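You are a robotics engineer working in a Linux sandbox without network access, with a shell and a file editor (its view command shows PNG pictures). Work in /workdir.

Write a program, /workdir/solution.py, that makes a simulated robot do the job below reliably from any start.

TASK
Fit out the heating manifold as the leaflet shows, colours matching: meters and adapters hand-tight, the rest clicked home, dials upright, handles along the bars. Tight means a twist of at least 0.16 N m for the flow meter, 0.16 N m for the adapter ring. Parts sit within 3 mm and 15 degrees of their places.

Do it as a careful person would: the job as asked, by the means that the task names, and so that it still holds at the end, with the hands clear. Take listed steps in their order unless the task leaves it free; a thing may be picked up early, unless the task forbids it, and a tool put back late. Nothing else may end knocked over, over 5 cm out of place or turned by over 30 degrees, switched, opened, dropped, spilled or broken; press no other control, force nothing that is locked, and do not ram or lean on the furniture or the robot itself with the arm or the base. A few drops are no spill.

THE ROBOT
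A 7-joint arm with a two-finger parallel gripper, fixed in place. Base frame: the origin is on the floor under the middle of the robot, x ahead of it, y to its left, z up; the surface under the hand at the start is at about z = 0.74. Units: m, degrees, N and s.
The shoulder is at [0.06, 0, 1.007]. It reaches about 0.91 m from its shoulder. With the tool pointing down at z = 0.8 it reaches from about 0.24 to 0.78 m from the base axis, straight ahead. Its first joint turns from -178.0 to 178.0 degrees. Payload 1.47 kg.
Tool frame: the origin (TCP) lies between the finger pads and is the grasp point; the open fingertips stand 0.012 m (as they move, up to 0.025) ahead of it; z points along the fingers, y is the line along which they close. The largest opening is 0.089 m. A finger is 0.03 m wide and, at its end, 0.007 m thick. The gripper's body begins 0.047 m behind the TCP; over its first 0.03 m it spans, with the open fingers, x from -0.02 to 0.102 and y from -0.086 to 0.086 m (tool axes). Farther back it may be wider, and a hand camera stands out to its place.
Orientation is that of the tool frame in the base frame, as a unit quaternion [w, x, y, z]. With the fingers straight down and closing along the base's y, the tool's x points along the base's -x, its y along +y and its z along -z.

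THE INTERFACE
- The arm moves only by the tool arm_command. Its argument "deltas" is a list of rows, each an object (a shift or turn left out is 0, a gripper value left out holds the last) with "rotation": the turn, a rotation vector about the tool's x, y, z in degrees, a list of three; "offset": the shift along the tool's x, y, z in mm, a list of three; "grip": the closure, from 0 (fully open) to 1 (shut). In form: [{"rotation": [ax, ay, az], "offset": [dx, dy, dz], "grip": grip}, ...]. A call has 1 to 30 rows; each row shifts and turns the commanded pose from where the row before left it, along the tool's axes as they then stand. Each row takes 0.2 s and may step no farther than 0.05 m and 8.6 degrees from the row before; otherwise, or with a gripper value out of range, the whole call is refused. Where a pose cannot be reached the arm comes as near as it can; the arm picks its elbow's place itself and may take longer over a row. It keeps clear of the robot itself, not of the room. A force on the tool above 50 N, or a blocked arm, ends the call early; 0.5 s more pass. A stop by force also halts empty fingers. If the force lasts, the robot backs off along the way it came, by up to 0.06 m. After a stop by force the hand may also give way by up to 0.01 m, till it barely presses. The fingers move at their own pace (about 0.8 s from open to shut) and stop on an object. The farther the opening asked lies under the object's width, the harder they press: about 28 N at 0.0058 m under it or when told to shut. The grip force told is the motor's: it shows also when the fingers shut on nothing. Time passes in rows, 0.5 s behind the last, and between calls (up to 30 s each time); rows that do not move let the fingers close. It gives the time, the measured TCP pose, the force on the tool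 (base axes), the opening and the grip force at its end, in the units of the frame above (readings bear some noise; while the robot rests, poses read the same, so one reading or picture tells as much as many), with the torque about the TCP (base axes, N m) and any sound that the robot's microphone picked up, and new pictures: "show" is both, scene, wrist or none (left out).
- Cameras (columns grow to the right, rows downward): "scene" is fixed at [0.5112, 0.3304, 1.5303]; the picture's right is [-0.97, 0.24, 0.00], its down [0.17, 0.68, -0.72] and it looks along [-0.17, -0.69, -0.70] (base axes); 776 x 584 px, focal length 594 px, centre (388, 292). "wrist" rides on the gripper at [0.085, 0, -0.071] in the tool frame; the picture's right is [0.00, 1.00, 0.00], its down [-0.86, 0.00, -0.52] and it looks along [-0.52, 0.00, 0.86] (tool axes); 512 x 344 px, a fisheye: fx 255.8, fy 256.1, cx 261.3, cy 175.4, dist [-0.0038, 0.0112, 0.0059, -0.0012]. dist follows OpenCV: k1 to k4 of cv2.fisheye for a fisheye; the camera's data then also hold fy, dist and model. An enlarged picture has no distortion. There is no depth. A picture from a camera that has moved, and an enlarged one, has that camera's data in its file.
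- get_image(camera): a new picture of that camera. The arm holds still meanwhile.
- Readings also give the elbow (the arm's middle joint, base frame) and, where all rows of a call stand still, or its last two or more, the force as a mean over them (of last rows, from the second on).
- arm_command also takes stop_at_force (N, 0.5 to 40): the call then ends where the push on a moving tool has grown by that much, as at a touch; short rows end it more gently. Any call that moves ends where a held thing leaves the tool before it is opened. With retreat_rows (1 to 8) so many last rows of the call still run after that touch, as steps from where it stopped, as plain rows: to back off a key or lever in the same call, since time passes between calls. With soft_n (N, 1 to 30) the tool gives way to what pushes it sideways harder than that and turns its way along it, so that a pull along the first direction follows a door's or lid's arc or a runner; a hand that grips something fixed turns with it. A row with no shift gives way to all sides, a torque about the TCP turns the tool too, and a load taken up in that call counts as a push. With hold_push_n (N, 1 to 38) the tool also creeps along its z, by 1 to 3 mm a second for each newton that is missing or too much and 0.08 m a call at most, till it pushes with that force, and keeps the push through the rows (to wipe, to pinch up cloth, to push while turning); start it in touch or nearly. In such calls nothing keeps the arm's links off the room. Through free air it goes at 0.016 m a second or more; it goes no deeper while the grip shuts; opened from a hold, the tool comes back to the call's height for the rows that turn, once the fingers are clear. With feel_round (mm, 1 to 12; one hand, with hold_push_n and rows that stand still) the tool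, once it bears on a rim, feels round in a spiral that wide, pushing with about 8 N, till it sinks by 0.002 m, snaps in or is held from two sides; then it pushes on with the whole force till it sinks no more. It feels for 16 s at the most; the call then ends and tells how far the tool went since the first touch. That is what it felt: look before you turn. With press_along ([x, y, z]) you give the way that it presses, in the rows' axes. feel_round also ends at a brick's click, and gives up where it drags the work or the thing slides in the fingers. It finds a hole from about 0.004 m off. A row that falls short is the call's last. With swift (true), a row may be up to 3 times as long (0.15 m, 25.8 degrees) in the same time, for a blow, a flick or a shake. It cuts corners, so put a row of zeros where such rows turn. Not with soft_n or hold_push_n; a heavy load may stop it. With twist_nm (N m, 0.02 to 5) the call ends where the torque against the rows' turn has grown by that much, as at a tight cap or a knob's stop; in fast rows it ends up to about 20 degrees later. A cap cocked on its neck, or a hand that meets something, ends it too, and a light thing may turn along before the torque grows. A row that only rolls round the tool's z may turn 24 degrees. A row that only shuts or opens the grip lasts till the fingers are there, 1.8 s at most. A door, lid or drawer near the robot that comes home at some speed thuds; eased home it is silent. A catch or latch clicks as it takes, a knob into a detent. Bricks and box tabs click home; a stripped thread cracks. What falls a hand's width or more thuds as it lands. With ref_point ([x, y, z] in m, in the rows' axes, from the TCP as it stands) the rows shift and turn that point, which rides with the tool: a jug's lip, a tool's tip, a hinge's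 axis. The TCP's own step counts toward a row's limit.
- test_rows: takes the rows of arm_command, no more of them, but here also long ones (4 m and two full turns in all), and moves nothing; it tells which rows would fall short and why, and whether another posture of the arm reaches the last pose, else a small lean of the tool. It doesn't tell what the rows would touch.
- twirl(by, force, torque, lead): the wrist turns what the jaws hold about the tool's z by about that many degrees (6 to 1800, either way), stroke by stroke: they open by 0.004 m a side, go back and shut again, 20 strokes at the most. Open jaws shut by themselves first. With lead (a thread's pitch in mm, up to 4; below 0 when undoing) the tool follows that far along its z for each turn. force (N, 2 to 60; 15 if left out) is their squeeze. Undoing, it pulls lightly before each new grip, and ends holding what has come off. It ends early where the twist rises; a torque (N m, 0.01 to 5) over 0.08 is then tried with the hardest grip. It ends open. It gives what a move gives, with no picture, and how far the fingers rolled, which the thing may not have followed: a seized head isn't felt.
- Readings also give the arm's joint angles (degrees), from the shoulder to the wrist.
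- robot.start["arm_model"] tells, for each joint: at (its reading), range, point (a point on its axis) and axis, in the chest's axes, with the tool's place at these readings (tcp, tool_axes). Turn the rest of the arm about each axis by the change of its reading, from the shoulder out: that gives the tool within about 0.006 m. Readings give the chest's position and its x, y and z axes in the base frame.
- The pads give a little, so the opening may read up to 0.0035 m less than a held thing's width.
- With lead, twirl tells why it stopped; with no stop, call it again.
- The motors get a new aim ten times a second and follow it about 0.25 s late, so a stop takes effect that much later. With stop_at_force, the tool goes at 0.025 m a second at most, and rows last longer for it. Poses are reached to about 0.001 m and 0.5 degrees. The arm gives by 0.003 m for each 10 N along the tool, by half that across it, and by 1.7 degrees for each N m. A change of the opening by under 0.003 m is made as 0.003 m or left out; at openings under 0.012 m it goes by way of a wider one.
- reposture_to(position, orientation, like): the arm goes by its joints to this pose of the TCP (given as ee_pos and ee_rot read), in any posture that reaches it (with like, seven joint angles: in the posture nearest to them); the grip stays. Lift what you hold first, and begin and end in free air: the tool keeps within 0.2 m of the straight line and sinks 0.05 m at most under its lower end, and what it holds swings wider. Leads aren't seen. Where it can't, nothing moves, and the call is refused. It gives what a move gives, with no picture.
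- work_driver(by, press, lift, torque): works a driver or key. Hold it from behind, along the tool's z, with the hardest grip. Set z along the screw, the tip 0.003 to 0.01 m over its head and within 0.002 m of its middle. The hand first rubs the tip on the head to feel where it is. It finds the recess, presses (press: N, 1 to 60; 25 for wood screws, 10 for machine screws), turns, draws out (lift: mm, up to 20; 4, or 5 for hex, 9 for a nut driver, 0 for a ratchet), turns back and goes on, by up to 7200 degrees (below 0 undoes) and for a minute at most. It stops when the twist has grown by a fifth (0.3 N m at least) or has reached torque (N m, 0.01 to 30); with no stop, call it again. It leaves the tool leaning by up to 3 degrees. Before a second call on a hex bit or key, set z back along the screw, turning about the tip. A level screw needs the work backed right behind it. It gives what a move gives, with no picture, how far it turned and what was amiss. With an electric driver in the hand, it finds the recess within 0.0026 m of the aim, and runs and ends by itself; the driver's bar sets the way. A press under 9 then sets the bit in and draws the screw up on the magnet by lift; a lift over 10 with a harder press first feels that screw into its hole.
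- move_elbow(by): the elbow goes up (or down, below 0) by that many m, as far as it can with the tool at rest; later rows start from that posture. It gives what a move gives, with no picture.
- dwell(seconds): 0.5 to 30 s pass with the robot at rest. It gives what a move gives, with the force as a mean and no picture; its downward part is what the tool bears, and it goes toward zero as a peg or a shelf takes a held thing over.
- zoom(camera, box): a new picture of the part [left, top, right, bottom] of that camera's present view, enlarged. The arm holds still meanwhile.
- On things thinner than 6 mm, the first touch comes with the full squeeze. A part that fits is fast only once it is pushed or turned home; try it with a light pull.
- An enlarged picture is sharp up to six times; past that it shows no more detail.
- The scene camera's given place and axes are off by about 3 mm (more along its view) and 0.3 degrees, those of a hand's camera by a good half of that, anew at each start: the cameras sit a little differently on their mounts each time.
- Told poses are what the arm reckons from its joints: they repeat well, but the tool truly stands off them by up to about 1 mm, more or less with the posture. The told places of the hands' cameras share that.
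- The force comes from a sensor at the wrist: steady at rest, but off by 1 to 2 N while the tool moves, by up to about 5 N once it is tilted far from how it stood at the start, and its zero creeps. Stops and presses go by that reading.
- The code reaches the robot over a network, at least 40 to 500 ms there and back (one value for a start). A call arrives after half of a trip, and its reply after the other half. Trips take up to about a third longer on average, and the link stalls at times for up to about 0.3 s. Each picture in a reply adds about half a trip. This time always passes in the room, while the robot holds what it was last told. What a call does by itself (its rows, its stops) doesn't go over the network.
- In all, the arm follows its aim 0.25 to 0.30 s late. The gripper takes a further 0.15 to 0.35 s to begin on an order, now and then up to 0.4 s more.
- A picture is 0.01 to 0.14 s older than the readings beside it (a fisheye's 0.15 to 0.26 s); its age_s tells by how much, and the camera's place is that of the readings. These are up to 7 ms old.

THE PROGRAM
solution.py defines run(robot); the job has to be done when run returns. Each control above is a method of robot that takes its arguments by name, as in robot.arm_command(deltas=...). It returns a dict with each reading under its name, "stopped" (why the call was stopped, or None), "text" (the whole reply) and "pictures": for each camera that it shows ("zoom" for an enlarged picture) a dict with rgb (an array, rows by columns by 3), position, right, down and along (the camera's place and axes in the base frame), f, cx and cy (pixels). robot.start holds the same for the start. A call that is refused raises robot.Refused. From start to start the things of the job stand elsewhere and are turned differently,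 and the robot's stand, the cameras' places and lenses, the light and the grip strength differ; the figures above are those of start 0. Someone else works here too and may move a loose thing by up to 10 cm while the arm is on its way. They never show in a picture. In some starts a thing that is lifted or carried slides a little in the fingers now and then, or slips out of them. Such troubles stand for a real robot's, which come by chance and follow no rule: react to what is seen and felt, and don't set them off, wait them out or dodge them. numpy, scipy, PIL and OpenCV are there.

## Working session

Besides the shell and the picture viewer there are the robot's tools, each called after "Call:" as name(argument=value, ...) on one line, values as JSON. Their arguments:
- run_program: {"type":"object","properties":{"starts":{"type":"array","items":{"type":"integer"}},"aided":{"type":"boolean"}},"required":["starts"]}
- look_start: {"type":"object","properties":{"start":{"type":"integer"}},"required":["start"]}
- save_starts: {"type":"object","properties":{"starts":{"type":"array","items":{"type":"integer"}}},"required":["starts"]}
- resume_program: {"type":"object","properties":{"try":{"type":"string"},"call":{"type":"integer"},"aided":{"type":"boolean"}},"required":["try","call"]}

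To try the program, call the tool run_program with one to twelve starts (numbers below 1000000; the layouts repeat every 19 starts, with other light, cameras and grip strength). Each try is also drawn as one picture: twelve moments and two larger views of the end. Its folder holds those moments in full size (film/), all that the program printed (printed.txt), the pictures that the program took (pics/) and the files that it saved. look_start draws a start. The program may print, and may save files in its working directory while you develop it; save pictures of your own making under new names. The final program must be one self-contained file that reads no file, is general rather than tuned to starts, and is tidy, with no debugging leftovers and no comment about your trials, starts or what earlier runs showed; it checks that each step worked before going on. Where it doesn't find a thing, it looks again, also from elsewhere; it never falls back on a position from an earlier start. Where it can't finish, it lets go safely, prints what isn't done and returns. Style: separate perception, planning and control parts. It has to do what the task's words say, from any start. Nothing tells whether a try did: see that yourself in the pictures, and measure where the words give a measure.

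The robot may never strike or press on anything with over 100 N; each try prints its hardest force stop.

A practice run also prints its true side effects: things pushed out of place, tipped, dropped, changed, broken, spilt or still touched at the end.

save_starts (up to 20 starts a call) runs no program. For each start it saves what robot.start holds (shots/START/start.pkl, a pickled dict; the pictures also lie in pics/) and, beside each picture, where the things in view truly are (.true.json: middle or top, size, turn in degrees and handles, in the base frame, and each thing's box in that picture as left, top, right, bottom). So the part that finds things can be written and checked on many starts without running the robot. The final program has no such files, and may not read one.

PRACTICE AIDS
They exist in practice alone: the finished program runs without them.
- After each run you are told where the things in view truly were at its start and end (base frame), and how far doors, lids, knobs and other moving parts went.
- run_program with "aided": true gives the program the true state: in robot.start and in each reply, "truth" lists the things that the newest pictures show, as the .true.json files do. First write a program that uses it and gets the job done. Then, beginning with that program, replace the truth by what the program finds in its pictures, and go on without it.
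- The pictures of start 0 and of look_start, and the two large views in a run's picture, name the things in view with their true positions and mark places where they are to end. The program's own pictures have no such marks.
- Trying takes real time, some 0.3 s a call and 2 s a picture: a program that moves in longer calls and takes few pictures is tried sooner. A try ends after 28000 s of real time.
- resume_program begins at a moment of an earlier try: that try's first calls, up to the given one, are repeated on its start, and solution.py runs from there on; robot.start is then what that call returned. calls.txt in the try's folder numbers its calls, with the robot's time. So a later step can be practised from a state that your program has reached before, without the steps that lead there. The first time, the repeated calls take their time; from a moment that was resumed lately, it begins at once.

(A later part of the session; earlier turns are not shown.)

```bash
cd /workdir; cat src/f_job.py src/e_control.py
```

```text
# =============================================================================
# The job
# =============================================================================

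class Scout:
    """Gets about over the bench and looks at it."""
    # Places on the manifold to look down on, and from how high: the whole bench, then its nooks.
    OVERVIEW = [(0, 100, 420), (-340, 90, 420), (-340, -120, 420), (0, -130, 420), (340, -120, 420), (340, 90, 420)]
    NOOKS = [(-110, 0, 330), (60, 0, 330), (170, 160, 350), (-170, 160, 350), (-480, 170, 350), (-500, -150, 350),
             (-170, -210, 350), (170, -210, 350), (460, -190, 350), (460, 170, 350)]

    def __init__(self, robot):
        self.arm = Arm(robot)
        self.cameras = Cameras(robot, self.arm)
        self.bench = Bench()
        self.planner = Planner(Kinematics(robot.start), self.bench)
        self.held = None
        self.searches = 0

    def rise(self, height):
        self.arm.slide(shift(z=height) @ self.arm.pose)

    def go(self, goal, opening=None):
        """Moves over all things to a pose in free air."""
        carried = self.held and self.held.carried
        points = hand_points(*{round(self.arm.opening), round(opening or self.arm.opening)})
        if carried:
            points = np.concatenate([points, mapped(carried.pose, carried.kind.outline)])
        self.planner.joints = self.arm.joints
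        route = self.planner.route(self.arm.pose, goal, points, carried)
        if not alike(route[0], self.arm.pose, 2):
            self.arm.slide(route[0])
        self.arm.follow(route, opening, Arm.CARRYING if carried else Arm.STRIDE)
        arrived = alike(route[-1], self.arm.pose, 8)
        self.unwind(points)
        if not arrived:
            raise Setback("the arm does not get there")
        self.arm.slide(goal)
        self.planner.joints = self.arm.joints
        self.check_grip()

    def unwind(self, points):
        """Brings the elbow back over the arm if it has wandered to a side."""
        self.planner.joints = self.arm.joints
        (joints,), (reached,) = self.planner.kinematics.solve(self.arm.pose[None])
        if reached and np.abs(joints - self.arm.joints).max() > (55 if self.held else 28):
            lift = self.planner.swing_room(joints, points)
            if lift > 0:
                self.rise(lift)
            self.arm.reposture(self.arm.pose, joints)

    def check_grip(self):
        if self.held and self.arm.opening < self.held.hold.width - 5:
            raise Setback(f"the {self.held.carried.kind.name} slipped out of the fingers")

    def screens(self):
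        """What hides the bench from the hand camera, loose parts and the hand aside."""
        held = self.held.carried.kind.hull if self.held else []
        return self.bench.screens() + [block.at(self.arm.pose @ self.held.carried.pose) for block in held]

    def look_down(self, place, height):
        """A view from that high over a place on the table."""
        place = np.append(place[:2], TABLE)
        self.go(self.planner.viewpoint(place, height), WIDEST)
        return self.cameras.zoom(place, 256, self.screens())

    def measure_manifold(self, rough):
        """Measures its pose and the hand camera's mount from close by."""
        self.bench.place_manifold(rough)
        views = []
        for x, y, heading in ((-20, 0, 180), (-90, 0, 180), (0, -10, 90), (70, 0, 0), (-10, 10, -45)):
            with contextlib.suppress(Setback):
                self.go(rough @ shift(x, y, 195) @ hand_pose(heading, 0), WIDEST)
                views.append(self.cameras.zoom(mapped(rough, [x - 20 * np.cos(np.radians(heading)), 0, 80]), 256))
        if len(views) < 3:
            raise Setback("the manifold cannot be looked at")
        manifold, mount, found = calibrate(views, rough)
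        if found < 0.6:
            raise Setback("the manifold is not where it seemed to be")
        self.bench.place_manifold(manifold)
        self.cameras.mount = mount

    def find_manifold(self):
        """Looks for it with the fixed camera, and again with the arm swung out of the way."""
        for side in (40, -40, 80, -80):
            rough, fit = spot_manifold(self.cameras.scene())
            if fit > 0.3:
                with contextlib.suppress(Setback):
                    return self.measure_manifold(rough)
            self.rise(TABLE + 380 - self.arm.pose[2, 3])
            self.arm.follow(turn(z=np.linspace(0, side, 60)) @ self.arm.pose)
        raise Setback("the manifold is not to be seen")

    def read_leaflet(self):
        """The actuators' colours from the valve end on."""
        for height, offset in ((310, 180), (360, 140), (270, 220), (400, 220)):
            with contextlib.suppress(Setback):
                plan = mapped(self.bench.leaflet, PLAN_PANEL.pose[:3, 3])
                self.go(self.planner.viewpoint(plan, height, (35, 50, 65), [offset]), WIDEST)
                leaflet = find_leaflet(self.cameras.whole(), self.bench.manifold)
                if leaflet is not None:
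                    self.bench.leaflet = leaflet
                    order = read_actuator_order(self.cameras.zoom(mapped(leaflet, PLAN_PANEL.pose[:3, 3]), 200), leaflet)
                    if order:
                        return order
        raise Setback("the leaflet cannot be read")

    def survey(self):
        """Finds the loose parts."""
        views = []
        for x, y, height in self.OVERVIEW:
            with contextlib.suppress(Setback):
                views.append(self.look_down(mapped(self.bench.manifold, [x, y, 0]), height))
        if not views:
            raise Setback("the bench cannot be looked at")
        self.cameras.grey = np.median([view.grey for view in views], 0)
        for view in views:
            view.grey = self.cameras.grey
            self.bench.take_in(view)
        self.search(KINDS, [(mapped(self.bench.manifold, [x, y, 0]), height) for x, y, height in self.NOOKS])

    def search(self, kinds, places):
        """Looks down on one place after the other till no part of these kinds is missing."""
        for place, height in places:
            if all(self.bench.missing(kind) <= 0 for kind in kinds):
                return
            self.scan(place, height)

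    def scan(self, place, height=330):
        with contextlib.suppress(Setback):
            self.bench.take_in(self.look_down(place, height))

    def search_round(self, place, kind):
        """Looks farther and farther from a place, each time from new points, as long as such a part is missing."""
        self.searches += 1
        aside = mapped(turn(z=137 * self.searches), [40, 0, 0])
        places = [(mapped(self.bench.manifold, aside + [x, y, 0]), height) for x, y, height in self.OVERVIEW + self.NOOKS]
        self.search([kind], sorted(places, key=lambda entry: norm((entry[0] - place)[:2]) - entry[1]))

    def sight(self, part):
        """The part as it shows now, from here or else from higher up."""
        for look in (lambda: self.cameras.zoom(part.middle, 280, self.screens()), lambda: self.look_down(part.middle, 330)):
            seen = [other for other in self.bench.take_in(look()) if other.kind is part.kind]
            seen = min(seen, key=lambda other: norm(other.middle - part.middle), default=None)
            if seen and norm(seen.middle - part.middle) < 25:
                return seen
        self.bench.forget(part)
        raise Setback(f"the {part.kind.name} is not where it was")

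    def look_at_held(self, locate=as_slid):
        """Measures how the part lies between the fingers, and returns whether that is news."""
        carried = self.held.carried
        view = self.cameras.zoom(mapped(self.arm.pose, carried.middle), 190)
        tool = view.told @ inv(LENS)
        part = Part(carried.kind, tool @ carried.pose)
        seen = locate(view, part, moved_to(tool, mapped(part.pose, self.held.hold.point)))
        self.held.carried = Part(carried.kind, inv(tool) @ with_dial_read(view, seen or part).pose)
        return seen is not None


class Handler(Scout):
    """Picks loose parts up, sets them down and stands them up."""

    def take(self, part, seat, shifted=False):
        """Picks a part up for its next move toward the seat; one that has just been shifted is not shifted again."""
        for looks in range(6):
            grasp = self.planner.move_for(part, seat, forward_only=shifted) or self.planner.move_for(part, seat)
            if grasp is None:
                self.planner.shunned.append(part.pose)
                raise Setback(f"there is no way to grasp the {part.kind.name}")
            if looks == 5 or looks and alike(self.planner.favoured, grasp.tool, 15):
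                break
            with self.planner.trying(grasp.tool):
                self.go(self.planner.hover(grasp.tool, WIDEST), WIDEST)
            self.planner.favoured = grasp.tool
            part = self.sight(part)
        self.planner.favoured = None
        self.pinch(part, grasp)
        aside = self.planner.way_out(self.arm.pose, grasp)
        if aside.any():
            self.arm.touch(shift(*aside + UP) @ self.arm.pose, 1.5, 8)

    def pinch(self, part, grasp):
        """Comes down over the part and shuts the fingers on it."""
        with self.planner.trying(grasp.tool):
            self.go(self.planner.hover(grasp.tool, grasp.opening), grasp.opening)
            with self.bench.testing(part):
                if self.arm.touch(grasp.tool, 4, 5) and not alike(grasp.tool, self.arm.pose, 2):
                    raise Setback(f"the hand met something on its way down to the {part.kind.name}")
                self.arm.grip(0)
                self.bench.forget(part)
                if not self.holds_as_planned(part, grasp):
                    self.arm.grip(grasp.opening)
                    self.held = None
                    raise Setback(f"the {part.kind.name} does not lie between the fingers as expected")

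    def holds_as_planned(self, part, grasp):
        """Checks by their opening and by sight what the fingers have shut on."""
        if grasp.hold.skew and self.arm.opening > 7:
            grasp.hold = replace(grasp.hold, width=round(self.arm.opening))
        if abs(self.arm.opening - grasp.hold.width + 1) > 4:
            return False
        grasp.carried = Part(part.kind, inv(self.arm.pose) @ part.pose)
        grasp.carried.pose[1, 3] -= mapped(grasp.carried.pose, grasp.hold.point)[1]
        self.held = grasp
        self.look_at_held(as_pinched)
        return (self.arm.pose @ grasp.carried.pose)[:3, 2] @ part.pose[:3, 2] > 0

    def release(self, gap):
        self.arm.grip(min(self.held.hold.width + 2 * gap, WIDEST))
        self.held = None

    def set_down(self, seat, near=None):
        """Puts the held part on the table, upright if it can, and returns it."""
        held, width = self.held, self.held.hold.width
        for _ in range(3):
            lean = self.planner.attainable(held.carried, width, held.lean or 0)
            tool = self.planner.placing(held.carried, width, lean, seat, self.arm.pose[:3, 3] if near is None else near)
            spot = mapped(tool, held.carried.middle)
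            with self.planner.trying(tool):
                self.go(shift(z=Planner.CARRY + 3) @ tool)
            if not self.look_at_held():
                break
        tool = self.planner.lowered(held.carried, width, lean, heading_of(tool), spot)
        self.arm.slide(shift(z=Planner.CARRY) @ tool)
        if self.arm.touch(shift(z=4) @ tool, 4, 5) and not alike(tool, self.arm.pose, 9):
            self.planner.shunned.append(tool)
            raise Setback("something is in the way on the table")
        self.arm.touch(shift(z=-18) @ tool, 0.8, 2.5)
        self.check_grip()
        part = Part(held.carried.kind, came_to_rest(Part(held.carried.kind, self.arm.pose @ held.carried.pose), lean), 0.6)
        self.release(8)
        self.bench.loose.append(part)
        self.rise(30)
        return part

    def let_go(self):
        """Gets the hand clear and empty; what it still holds is put on the table."""
        for _ in range(3):
            try:
                stuck = self.arm.touch(shift(z=30) @ self.arm.pose, 4, 12)
                if self.arm.opening < 4:
                    self.held = None
                if self.held and stuck:
                    self.release(4)
                    self.rise(40)
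                if self.held and self.arm.opening < self.held.hold.width - 5:
                    self.held.hold = replace(self.held.hold, width=round(self.arm.opening))
                    self.held.carried.pose = shift(z=18) @ self.held.carried.pose
                if self.held:
                    self.set_down(self.bench.seat_for(self.held.carried.kind))
                return
            except Setback as setback:
                print(f"Putting the part down: {setback}; trying again")
        if self.held:
            self.arm.touch(shift(z=TABLE - self.arm.pose[2, 3]) @ self.arm.pose, 2, 4)
            self.release(6)
            self.arm.touch(shift(z=60) @ self.arm.pose, 4, 12)

    def make_room(self, part):
        """Moves loose parts aside that hinder grasping this one."""
        for _ in range(3):
            other = self.planner.hindrance(part)
            if other is None:
                return
            self.take(other, self.bench.seat_for(other.kind))
            self.set_down(self.bench.seat_for(other.kind), part.middle + 300 * unit(other.middle - part.middle))
            part = min(self.bench.of_kind(part.kind) or [part], key=lambda known: norm(known.middle - part.middle))

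    def fetch(self, seat):
        """Gets a part for the seat into the hand, upright and held from above."""
        if not self.bench.of_kind(seat.kind):
            self.search_round(seat.pose(self.bench.manifold)[:3, 3], seat.kind)
        if not self.bench.of_kind(seat.kind):
            raise Missing(f"no {seat.kind.name} is to be seen")
        self.make_room(self.planner.next_part(seat))
        part, shifted = self.planner.next_part(seat), False
        for _ in range(6):
            self.take(part, seat, shifted)
            if self.held.lean is None:
                return
            shifted = abs(self.held.lean - lean_of(self.arm.pose @ self.held.carried.pose)) < 20
            part = self.set_down(seat)
        raise Setback(f"the {seat.kind.name} does not come to stand")


class Fitter(Handler):
    """Fits the parts one by one."""
    TIGHT = 0.24
    ATTEMPTS = 8

    def tool_at(self, seat, heading, height):
        """The tool's pose at which the held part stands upright on the seat's axis at that height."""
        carried = self.held.carried.pose
        return seat.pose(self.bench.manifold, height) @ turn(z=heading + bearing((hand_pose(0, 0) @ carried)[:3, 0])) @ inv(carried)

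    def held_height(self):
        return (inv(self.bench.manifold) @ self.arm.pose @ self.held.carried.pose)[2, 3]

    def insert(self, seat):
        """Brings the held part onto its seat."""
< truncated lines 302-339 >
....bench.manifold, seat.rest + seat.kind.height / 2)[:3, 3], 190, self.screens())
        part = find_on_seat(view, seat, self.bench.manifold)
        seat.filled = part is not None
        return part

    def lift_off(self, seat, part):
        """Takes a part that is perched on its seat off it, and puts it on the table."""
        seat.filled = False
        grasp = self.planner.move_for(part, seat, self.planner.relief([seat.on]), forward_only=True)
        if grasp is None:
            raise Setback(f"there is no way to grasp the {part.kind.name}")
        self.pinch(part, grasp)
        if self.arm.touch(shift(z=20) @ self.arm.pose, 1.5, 15):
            raise Setback(f"the {part.kind.name} is jammed on its seat")
        self.set_down(seat)

    def retake(self, seat):
        """Takes hold of the part that was left on its seat, unless it is gone or has to be lifted off."""
        part = self.inspect(seat)
        if part is None:
            return
        local = inv(self.bench.manifold) @ part.pose
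        if lean_of(local) > 9 or norm(local[:2, 3] - [seat.x, seat.y]) > 3.5:
            return self.lift_off(seat, part)
        heading, opening = self.planner.retaking_heading(seat, part), seat.kind.holds[0].width + 9
        tool = self.at_seat(seat, heading, local[2, 3])
        self.go(self.planner.hover(tool, opening), opening)
        if self.arm.touch(tool, 4, 5) and not alike(tool, self.arm.pose, 2):
            raise Setback(f"the hand met something on its way down to the {seat.kind.name}")
        self.regrip(seat, heading, local[2, 3], bearing(local[:3, 0]))
        self.look_at_held(as_pinched)
        seat.filled = not self.comes_off()

    def true_up(self, seat):
        """Turns the held part on its seat till it faces as it should."""
        part = Part(seat.kind, self.arm.pose @ self.held.carried.pose)
        if seat.kind in THERMOMETERS.values():
            part = with_dial_read(self.cameras.zoom(part.middle, 190), part)
        askew = min(wrap(bearing((inv(self.bench.manifold) @ part.pose)[:3, 0]) - np.array(seat.kind.facings)), key=abs)
        if abs(askew) > 20:
            raise Setback(f"the {seat.kind.name} is turned the wrong way")
        if abs(askew) > 3:
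            self.arm.roll(askew, swing=4, twist_nm=0.1)

    def heading(self):
        return heading_of(inv(self.bench.manifold) @ self.arm.pose)

    def comes_off(self):
        """Tries the held part with a light pull."""
        return not self.arm.touch(shift(z=6) @ self.arm.pose, 0.4, 3)

    def push(self, seat, forces, clicks, sinking):
        """Pushes ever harder till the part clicks or the tool has sunk by that much."""
        floor = self.arm.pose[2, 3] - sinking - seat.rest + seat.home
        for force in forces:
            if self.arm.clicks == clicks and self.arm.pose[2, 3] > floor:
                self.arm.press(force)

    def click(self, seat, clicks):
        """Presses the part home: in the fingers, and if that is not enough with the fingertips on its top."""
        if seat.kind.facings:
            self.true_up(seat)
        self.push(seat, (10, 16, 22, 27, 32), clicks, 4)
        self.arm.press(1)
        self.release(4)
        if self.arm.clicks > clicks:
            return
        heading, kind = self.heading(), seat.kind
        top = seat.pose(self.bench.manifold, seat.rest + kind.shoulder + finger_reach(kind.straddle)) @ hand_pose(heading, 0)
        self.rise(top[2, 3] + 12 - self.arm.pose[2, 3])
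        self.arm.grip(kind.straddle)
        self.arm.slide(shift(z=9) @ top)
        self.arm.touch(shift(z=-12) @ top, 1, 4)
        self.push(seat, (20, 30, 38, 38), clicks, 6)
        if self.arm.clicks == clicks:
            self.arm.touch(shift(z=-5) @ self.arm.pose, 0.4, 8)
        self.arm.press(1)
        self.rise(15)
        if self.arm.clicks == clicks:
            self.arm.grip(kind.holds[0].width + 8)
            self.regrip(seat, heading, seat.rest)
            if self.comes_off():
                raise Setback(f"the {kind.name} does not click")
            self.release(4)

    def wind_back(self, seat, start, end, turned):
        """Lets go of the part, turns the hand from the `start` heading's side to `end`, and takes hold again."""
        self.release(3.5)
        self.arm.roll((self.heading() - start + 180) % 360 - 180 + start - end)
        self.regrip(seat, end, max(seat.rest - turned * THREAD_LEAD / 360, seat.home))

    def tighten(self):
        """Turns on in small steps as long as the twist rises, and returns whether the part got tight."""
        twists = []
        while len(twists) < 14 and (len(twists) < 4 or twists[-1] > 0.1):
            self.arm.roll(3)
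            twists.append(self.arm.twist)
            if twists[-1] > self.TIGHT:
                return True
        return np.mean(twists[-4:]) > 0.85 * self.TIGHT

    def screw(self, seat, turned):
        """Starts the thread under a light push, and turns the part in stroke by stroke; `turned` is how far it is in already."""
        first, last = self.planner.sweep(seat)
        middle, tight = (first + last) / 2, False

        def left():
            return wrap(self.heading() - middle) + middle - last

        before = left()
        poses = nudged(self.arm.pose, np.outer(np.linspace(0, -before, int(before / 8) + 2), np.eye(6)[5]), seat.pose(self.bench.manifold))
        stopped = self.arm.command(steps_of(inv(poses[:-1]) @ poses[1:]), hold_push_n=4, twist_nm=0.14)
        self.arm.press(1)
        while not tight and turned < 1.5 * THREAD_TURN:
            turned += before - left()
            self.wind_back(seat, middle, first, turned)
            before = left()
            tight = stopped and self.tighten()
            if not tight:
                swing = Arm.ROLL if turned + before < 0.9 * THREAD_TURN else 10
                stopped = self.arm.roll(left(), THREAD_LEAD, swing, twist_nm=0.14)
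        if tight and turned > 0.8 * THREAD_TURN:
            self.release(3.5)
            return
        for turned in np.arange(min(turned, THREAD_TURN), -120, last - first):
            self.wind_back(seat, middle, last, turned)
            self.arm.roll(last - first, THREAD_LEAD)
        if not self.comes_off():
            self.release(3.5)
        raise Setback(f"the {seat.kind.name} {'is cocked on its thread' if tight else 'does not get tight'}")

    def fit(self, seat):
        """Fits a part on the seat: the one that was left there, or else a loose one."""
        if seat.filled:
            self.retake(seat)
        if not self.held:
            self.fetch(seat)
        clicks, turned = self.arm.clicks, 0.0
        if seat.filled:
            turned = np.clip((seat.rest - self.held_height()) * 360 / THREAD_LEAD, 0, THREAD_TURN)
        else:
            self.insert(seat)
            seat.filled = True
        if seat.screwed:
            self.screw(seat, turned)
        else:
            self.click(seat, clicks)
        seat.done = True
        self.rise(50)

    def recover(self, seat):
        """Gets the hand clear and empty, and looks at what has become of things."""
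        self.planner.favoured = None
        place, kind = self.arm.pose[:3, 3], self.held.carried.kind if self.held else seat.kind
        self.let_go()
        if not seat.done and norm((place - seat.pose(self.bench.manifold)[:3, 3])[:2]) < 90:
            with contextlib.suppress(Setback):
                self.inspect(seat)
        self.scan(place)
        self.search_round(place, kind)

    def attempt(self, step, seat):
        """Tries a step for a seat till it works, or till there is no more hope."""
        for _ in range(self.ATTEMPTS):
            try:
                return None if seat.done else step(seat)
            except Missing as missing:
                return print(f"{seat}: {missing}")
            except Setback as setback:
                print(f"{seat}: {setback}; trying again")
                self.recover(seat)

    def bring_out(self, seat):
        """Moves the parts for this seat into the open that the ones fitted before would shut in."""
        for _ in range(seat.kind.count):
            part = self.planner.to_be_shut_in(seat)
            if part is None:
                return
            self.make_room(part)
            self.take(min(self.bench.of_kind(part.kind) or [part], key=lambda known: norm(known.middle - part.middle)), seat)
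            self.set_down(seat)

    def work(self):
        self.find_manifold()
        self.bench.seats = seats_in_order(self.read_leaflet())
        self.survey()
        for seat in {seat.kind: seat for seat in self.bench.seats}.values():
            self.attempt(self.bring_out, seat)
        for seat in 2 * self.bench.seats:
            if seat.on is None or seat.on.done:
                self.attempt(self.fit, seat)


def run(robot):
    fitter = Fitter(robot)
    try:
        fitter.work()
    except Setback as setback:
        print(f"Stopped: {setback}")
    finally:
        fitter.let_go()
        for seat in [seat for seat in fitter.bench.seats if not seat.done] if fitter.bench.seats else ["the whole job"]:
            print(f"Not done: {seat}")
# =============================================================================
# Control
# =============================================================================

class Arm:
    """The arm and the gripper, commanded by poses."""
    STRIDE, CARRYING, SWING, ROLL = 40.0, 20.0, 8.0, 22.0  # the greatest steps of a row
    PAUSE = [np.zeros(6)]

    def __init__(self, robot):
        self.robot = robot
        self.clicks, self.zero = 0, 0.0
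        self.note(robot.start)

    def note(self, reply):
        self.pose = shift(*1000 * np.array(reply["ee_pos"]))
        self.pose[:3, :3] = Rotation.from_quat(np.roll(reply["ee_rot"], -1)).as_matrix()
        self.joints = np.array(reply["joint angles"])
        self.opening = 1000 * reply["width"]
        self.twist = reply["moment"][2] - self.zero
        self.clicks += any(sound in str(reply.get("heard")) for sound in ("snap", "click"))

    def tare(self):
        """Takes the present twist for none."""
        self.zero += self.twist

    def command(self, steps, opening=None, **options):
        """Runs steps given in the tool's frame, and returns what stopped them, if anything did."""
        for first in range(0, len(steps), 30):
            rows = [{"offset": step[:3], "rotation": step[3:]} for step in np.array(steps[first:first + 30], float).tolist()]
            if opening is not None:
                rows[0]["grip"] = float(np.clip(1 - opening / WIDEST, 0, 1))
            try:
                reply = self.robot.arm_command(deltas=rows, **options)
            except self.robot.Refused as refusal:
                raise Setback(f"a move was refused ({refusal})") from refusal
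            self.note(reply)
            if reply["stopped"]:
                return reply["stopped"].split(";")[0]
            if first + 30 < len(steps) and any("out of reach" in key for key in reply):
                return "the arm fell short"
        return None

    def steps_between(self, start, goal, stride=STRIDE):
        """Equal steps along the straight way between two poses."""
        way = steps_of(inv(start) @ goal)
        count = int(np.ceil(max(norm(way[:3]) / stride, norm(way[3:]) / self.SWING, 1e-6)))
        poses = start @ motion(np.linspace(0, 1, count + 1)[:, None] * way)
        return list(steps_of(inv(poses[:-1]) @ poses[1:]))

    def move(self, steps, opening=None):
        """Runs steps through free air and lets the arm come to rest."""
        stop = self.command(steps + self.PAUSE, opening)
        if stop:
            raise Setback(stop)

    def slide(self, goal, stride=CARRYING):
        self.move(self.steps_between(self.pose, goal, stride))

    def follow(self, route, opening=None, stride=STRIDE):
        """Goes along closely spaced poses in as few steps as keep to them."""
        steps, last = [], self.pose
        for pose, following in zip(route, route[1:]):
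            way = steps_of(inv(last) @ following)
            if norm(way[:3]) > stride or norm(way[3:]) > self.SWING:
                steps, last = steps + self.steps_between(last, pose, stride), pose
        self.move(steps + self.steps_between(last, route[-1], stride), opening)

    def touch(self, goal, stride, force):
        """Moves toward the goal till the tool meets something, and returns whether it did."""
        return bool(self.command(self.steps_between(self.pose, goal, stride), stop_at_force=force))

    def grip(self, opening):
        self.command(self.PAUSE, opening)

    def press(self, force):
        """Pushes along the tool for a second and gives way to the sides."""
        self.command(self.PAUSE * 5, hold_push_n=force, soft_n=3)

    def feel_round(self):
        """Bears on a rim and searches round it for the hole."""
        self.command(self.PAUSE * 5, hold_push_n=8, feel_round=3)
        self.press(1)

    def roll(self, angle, lead=0.0, swing=ROLL, **options):
        """Turns about the tool's axis, clockwise from above, and returns whether that was stopped."""
        count = int(np.ceil(abs(angle) / swing))
        return bool(self.command([np.array([0, 0, lead / 360, 0, 0, 1]) * angle / count] * count + self.PAUSE, **options))

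    def reposture(self, pose, joints):
        """Goes to a pose by the joints, if the robot sees a way."""
        quaternion = np.roll(Rotation.from_matrix(pose[:3, :3]).as_quat(), 1)
        with contextlib.suppress(self.robot.Refused):
            self.note(self.robot.reposture_to(position=(pose[:3, 3] / 1000).tolist(), orientation=quaternion.tolist(), like=joints.tolist()))


class Cameras:
    """Takes pictures with the fixed camera and with the one on the gripper."""

    def __init__(self, robot, arm):
        self.robot, self.arm = robot, arm
        self.fisheye = View(robot.start["pictures"]["wrist"])
        self.mount, self.grey = np.eye(4), None

    def scene(self):
        return View(self.robot.get_image(camera="scene")["pictures"]["scene"])

    def from_hand(self, picture, screens):
        hand = [block.at(self.arm.pose) for block in finger_blocks(self.arm.opening) + HAND_BODY[:1]]
        return View(picture, self.mount, self.grey, hand + list(screens))

    def whole(self):
        return self.from_hand(self.robot.get_image(camera="wrist")["pictures"]["wrist"], ())

    def zoom(self, target, size, screens=()):
        """An enlarged picture of a square, of that many of the hand camera's pixels, round a point."""
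        middle = self.fisheye.pixels(mapped(inv(self.arm.pose @ LENS @ self.mount), target))
        middle = np.clip(middle, size / 2, np.array(self.fisheye.rgb.shape[1::-1]) - size / 2)
        box = np.concatenate([middle - size / 2, middle + size / 2]).astype(int).tolist()
        return self.from_hand(self.robot.zoom(camera="wrist", box=box)["pictures"]["zoom"], screens)
```

```bash
cd /workdir; export OMP_NUM_THREADS=1; cp -r src src_v5; python3 dev/build.py dev/trace.py; time python3 dev/smoke.py 2>&1 | tail -20; sed -n 298,342p src/f_job.py
```

```text
done 0/17, setbacks 2, cpu 71 s
smoke ok
        return (inv(self.bench.manifold) @ self.arm.pose @ self.held.carried.pose)[2, 3]

    def insert(self, seat):
        """Brings the held part onto its seat."""
        self.go(self.tool_at(seat, self.planner.fitting_heading(seat, self.held.carried), seat.mouth + 36))
        self.look_at_held()
        if not self.held.square:
            raise Setback(f"the {seat.kind.name} has slid in the fingers")
        mouth = seat.pose(self.bench.manifold, BAR_TOP[seat.y] + 10)[:3, 3]
        self.bench.manifold = refit_manifold(self.cameras.zoom(mouth, 200, self.screens()[len(PIPEWORK):]), self.bench.measured)
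        heading = self.planner.fitting_heading(seat, self.held.carried)
        self.arm.slide(self.tool_at(seat, heading, seat.mouth + 30))
        if self.arm.touch(self.tool_at(seat, heading, seat.mouth + 4), 4, 5):
            raise Setback("something is in the way over the seat")
        self.arm.touch(self.tool_at(seat, heading, seat.rest - 3), 1.5 if seat.mouth < seat.rest + 20 else 2.5, 3)
        for _ in range(2):
            if self.held_height() > seat.rest + 2:
                self.arm.feel_round()
        self.check_grip()
        if self.held_height() > seat.rest + 2.5:
            raise Setback(f"the {seat.kind.name} does not go onto its seat")

    def at_seat(self, seat, heading, height):
        """The tool's pose for gripping the part that stands on the seat at that height."""
        return seat.pose(self.bench.manifold, height + seat.kind.holds[0].tcp_height) @ hand_pose(heading, 0)

    def regrip(self, seat, heading, height, facing=0.0):
        """Shuts the open fingers on the part that stands on the seat at that height."""
        hold, tool = seat.kind.holds[0], self.at_seat(seat, heading, height)
        self.arm.slide(tool, 10)
        self.arm.tare()
        self.arm.grip(0)
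        part = seat.pose(self.bench.manifold, height) @ turn(z=facing)
        self.held = Grasp(tool, Part(seat.kind, inv(self.arm.pose) @ part), hold, hold.width + 7, 0)
        self.check_grip()

    def inspect(self, seat):
        """Looks at a seat from close by, and returns the part that is on it, or None."""
        heading = 5 * self.planner.seat_costs(seat).argmin()
        self.go(self.planner.hover(self.at_seat(seat, heading, seat.mouth - 15), WIDEST), WIDEST)
        seat.filled = False
        view = self.cameras.zoom(seat.pose(self.bench.manifold, seat.rest + seat.kind.height / 2)[:3, 3], 190, self.screens())
        part = find_on_seat(view, seat, self.bench.manifold)
        seat.filled = part is not None
        return part
real	1m10.485s
user	1m10.762s
sys	0m0.759s
```

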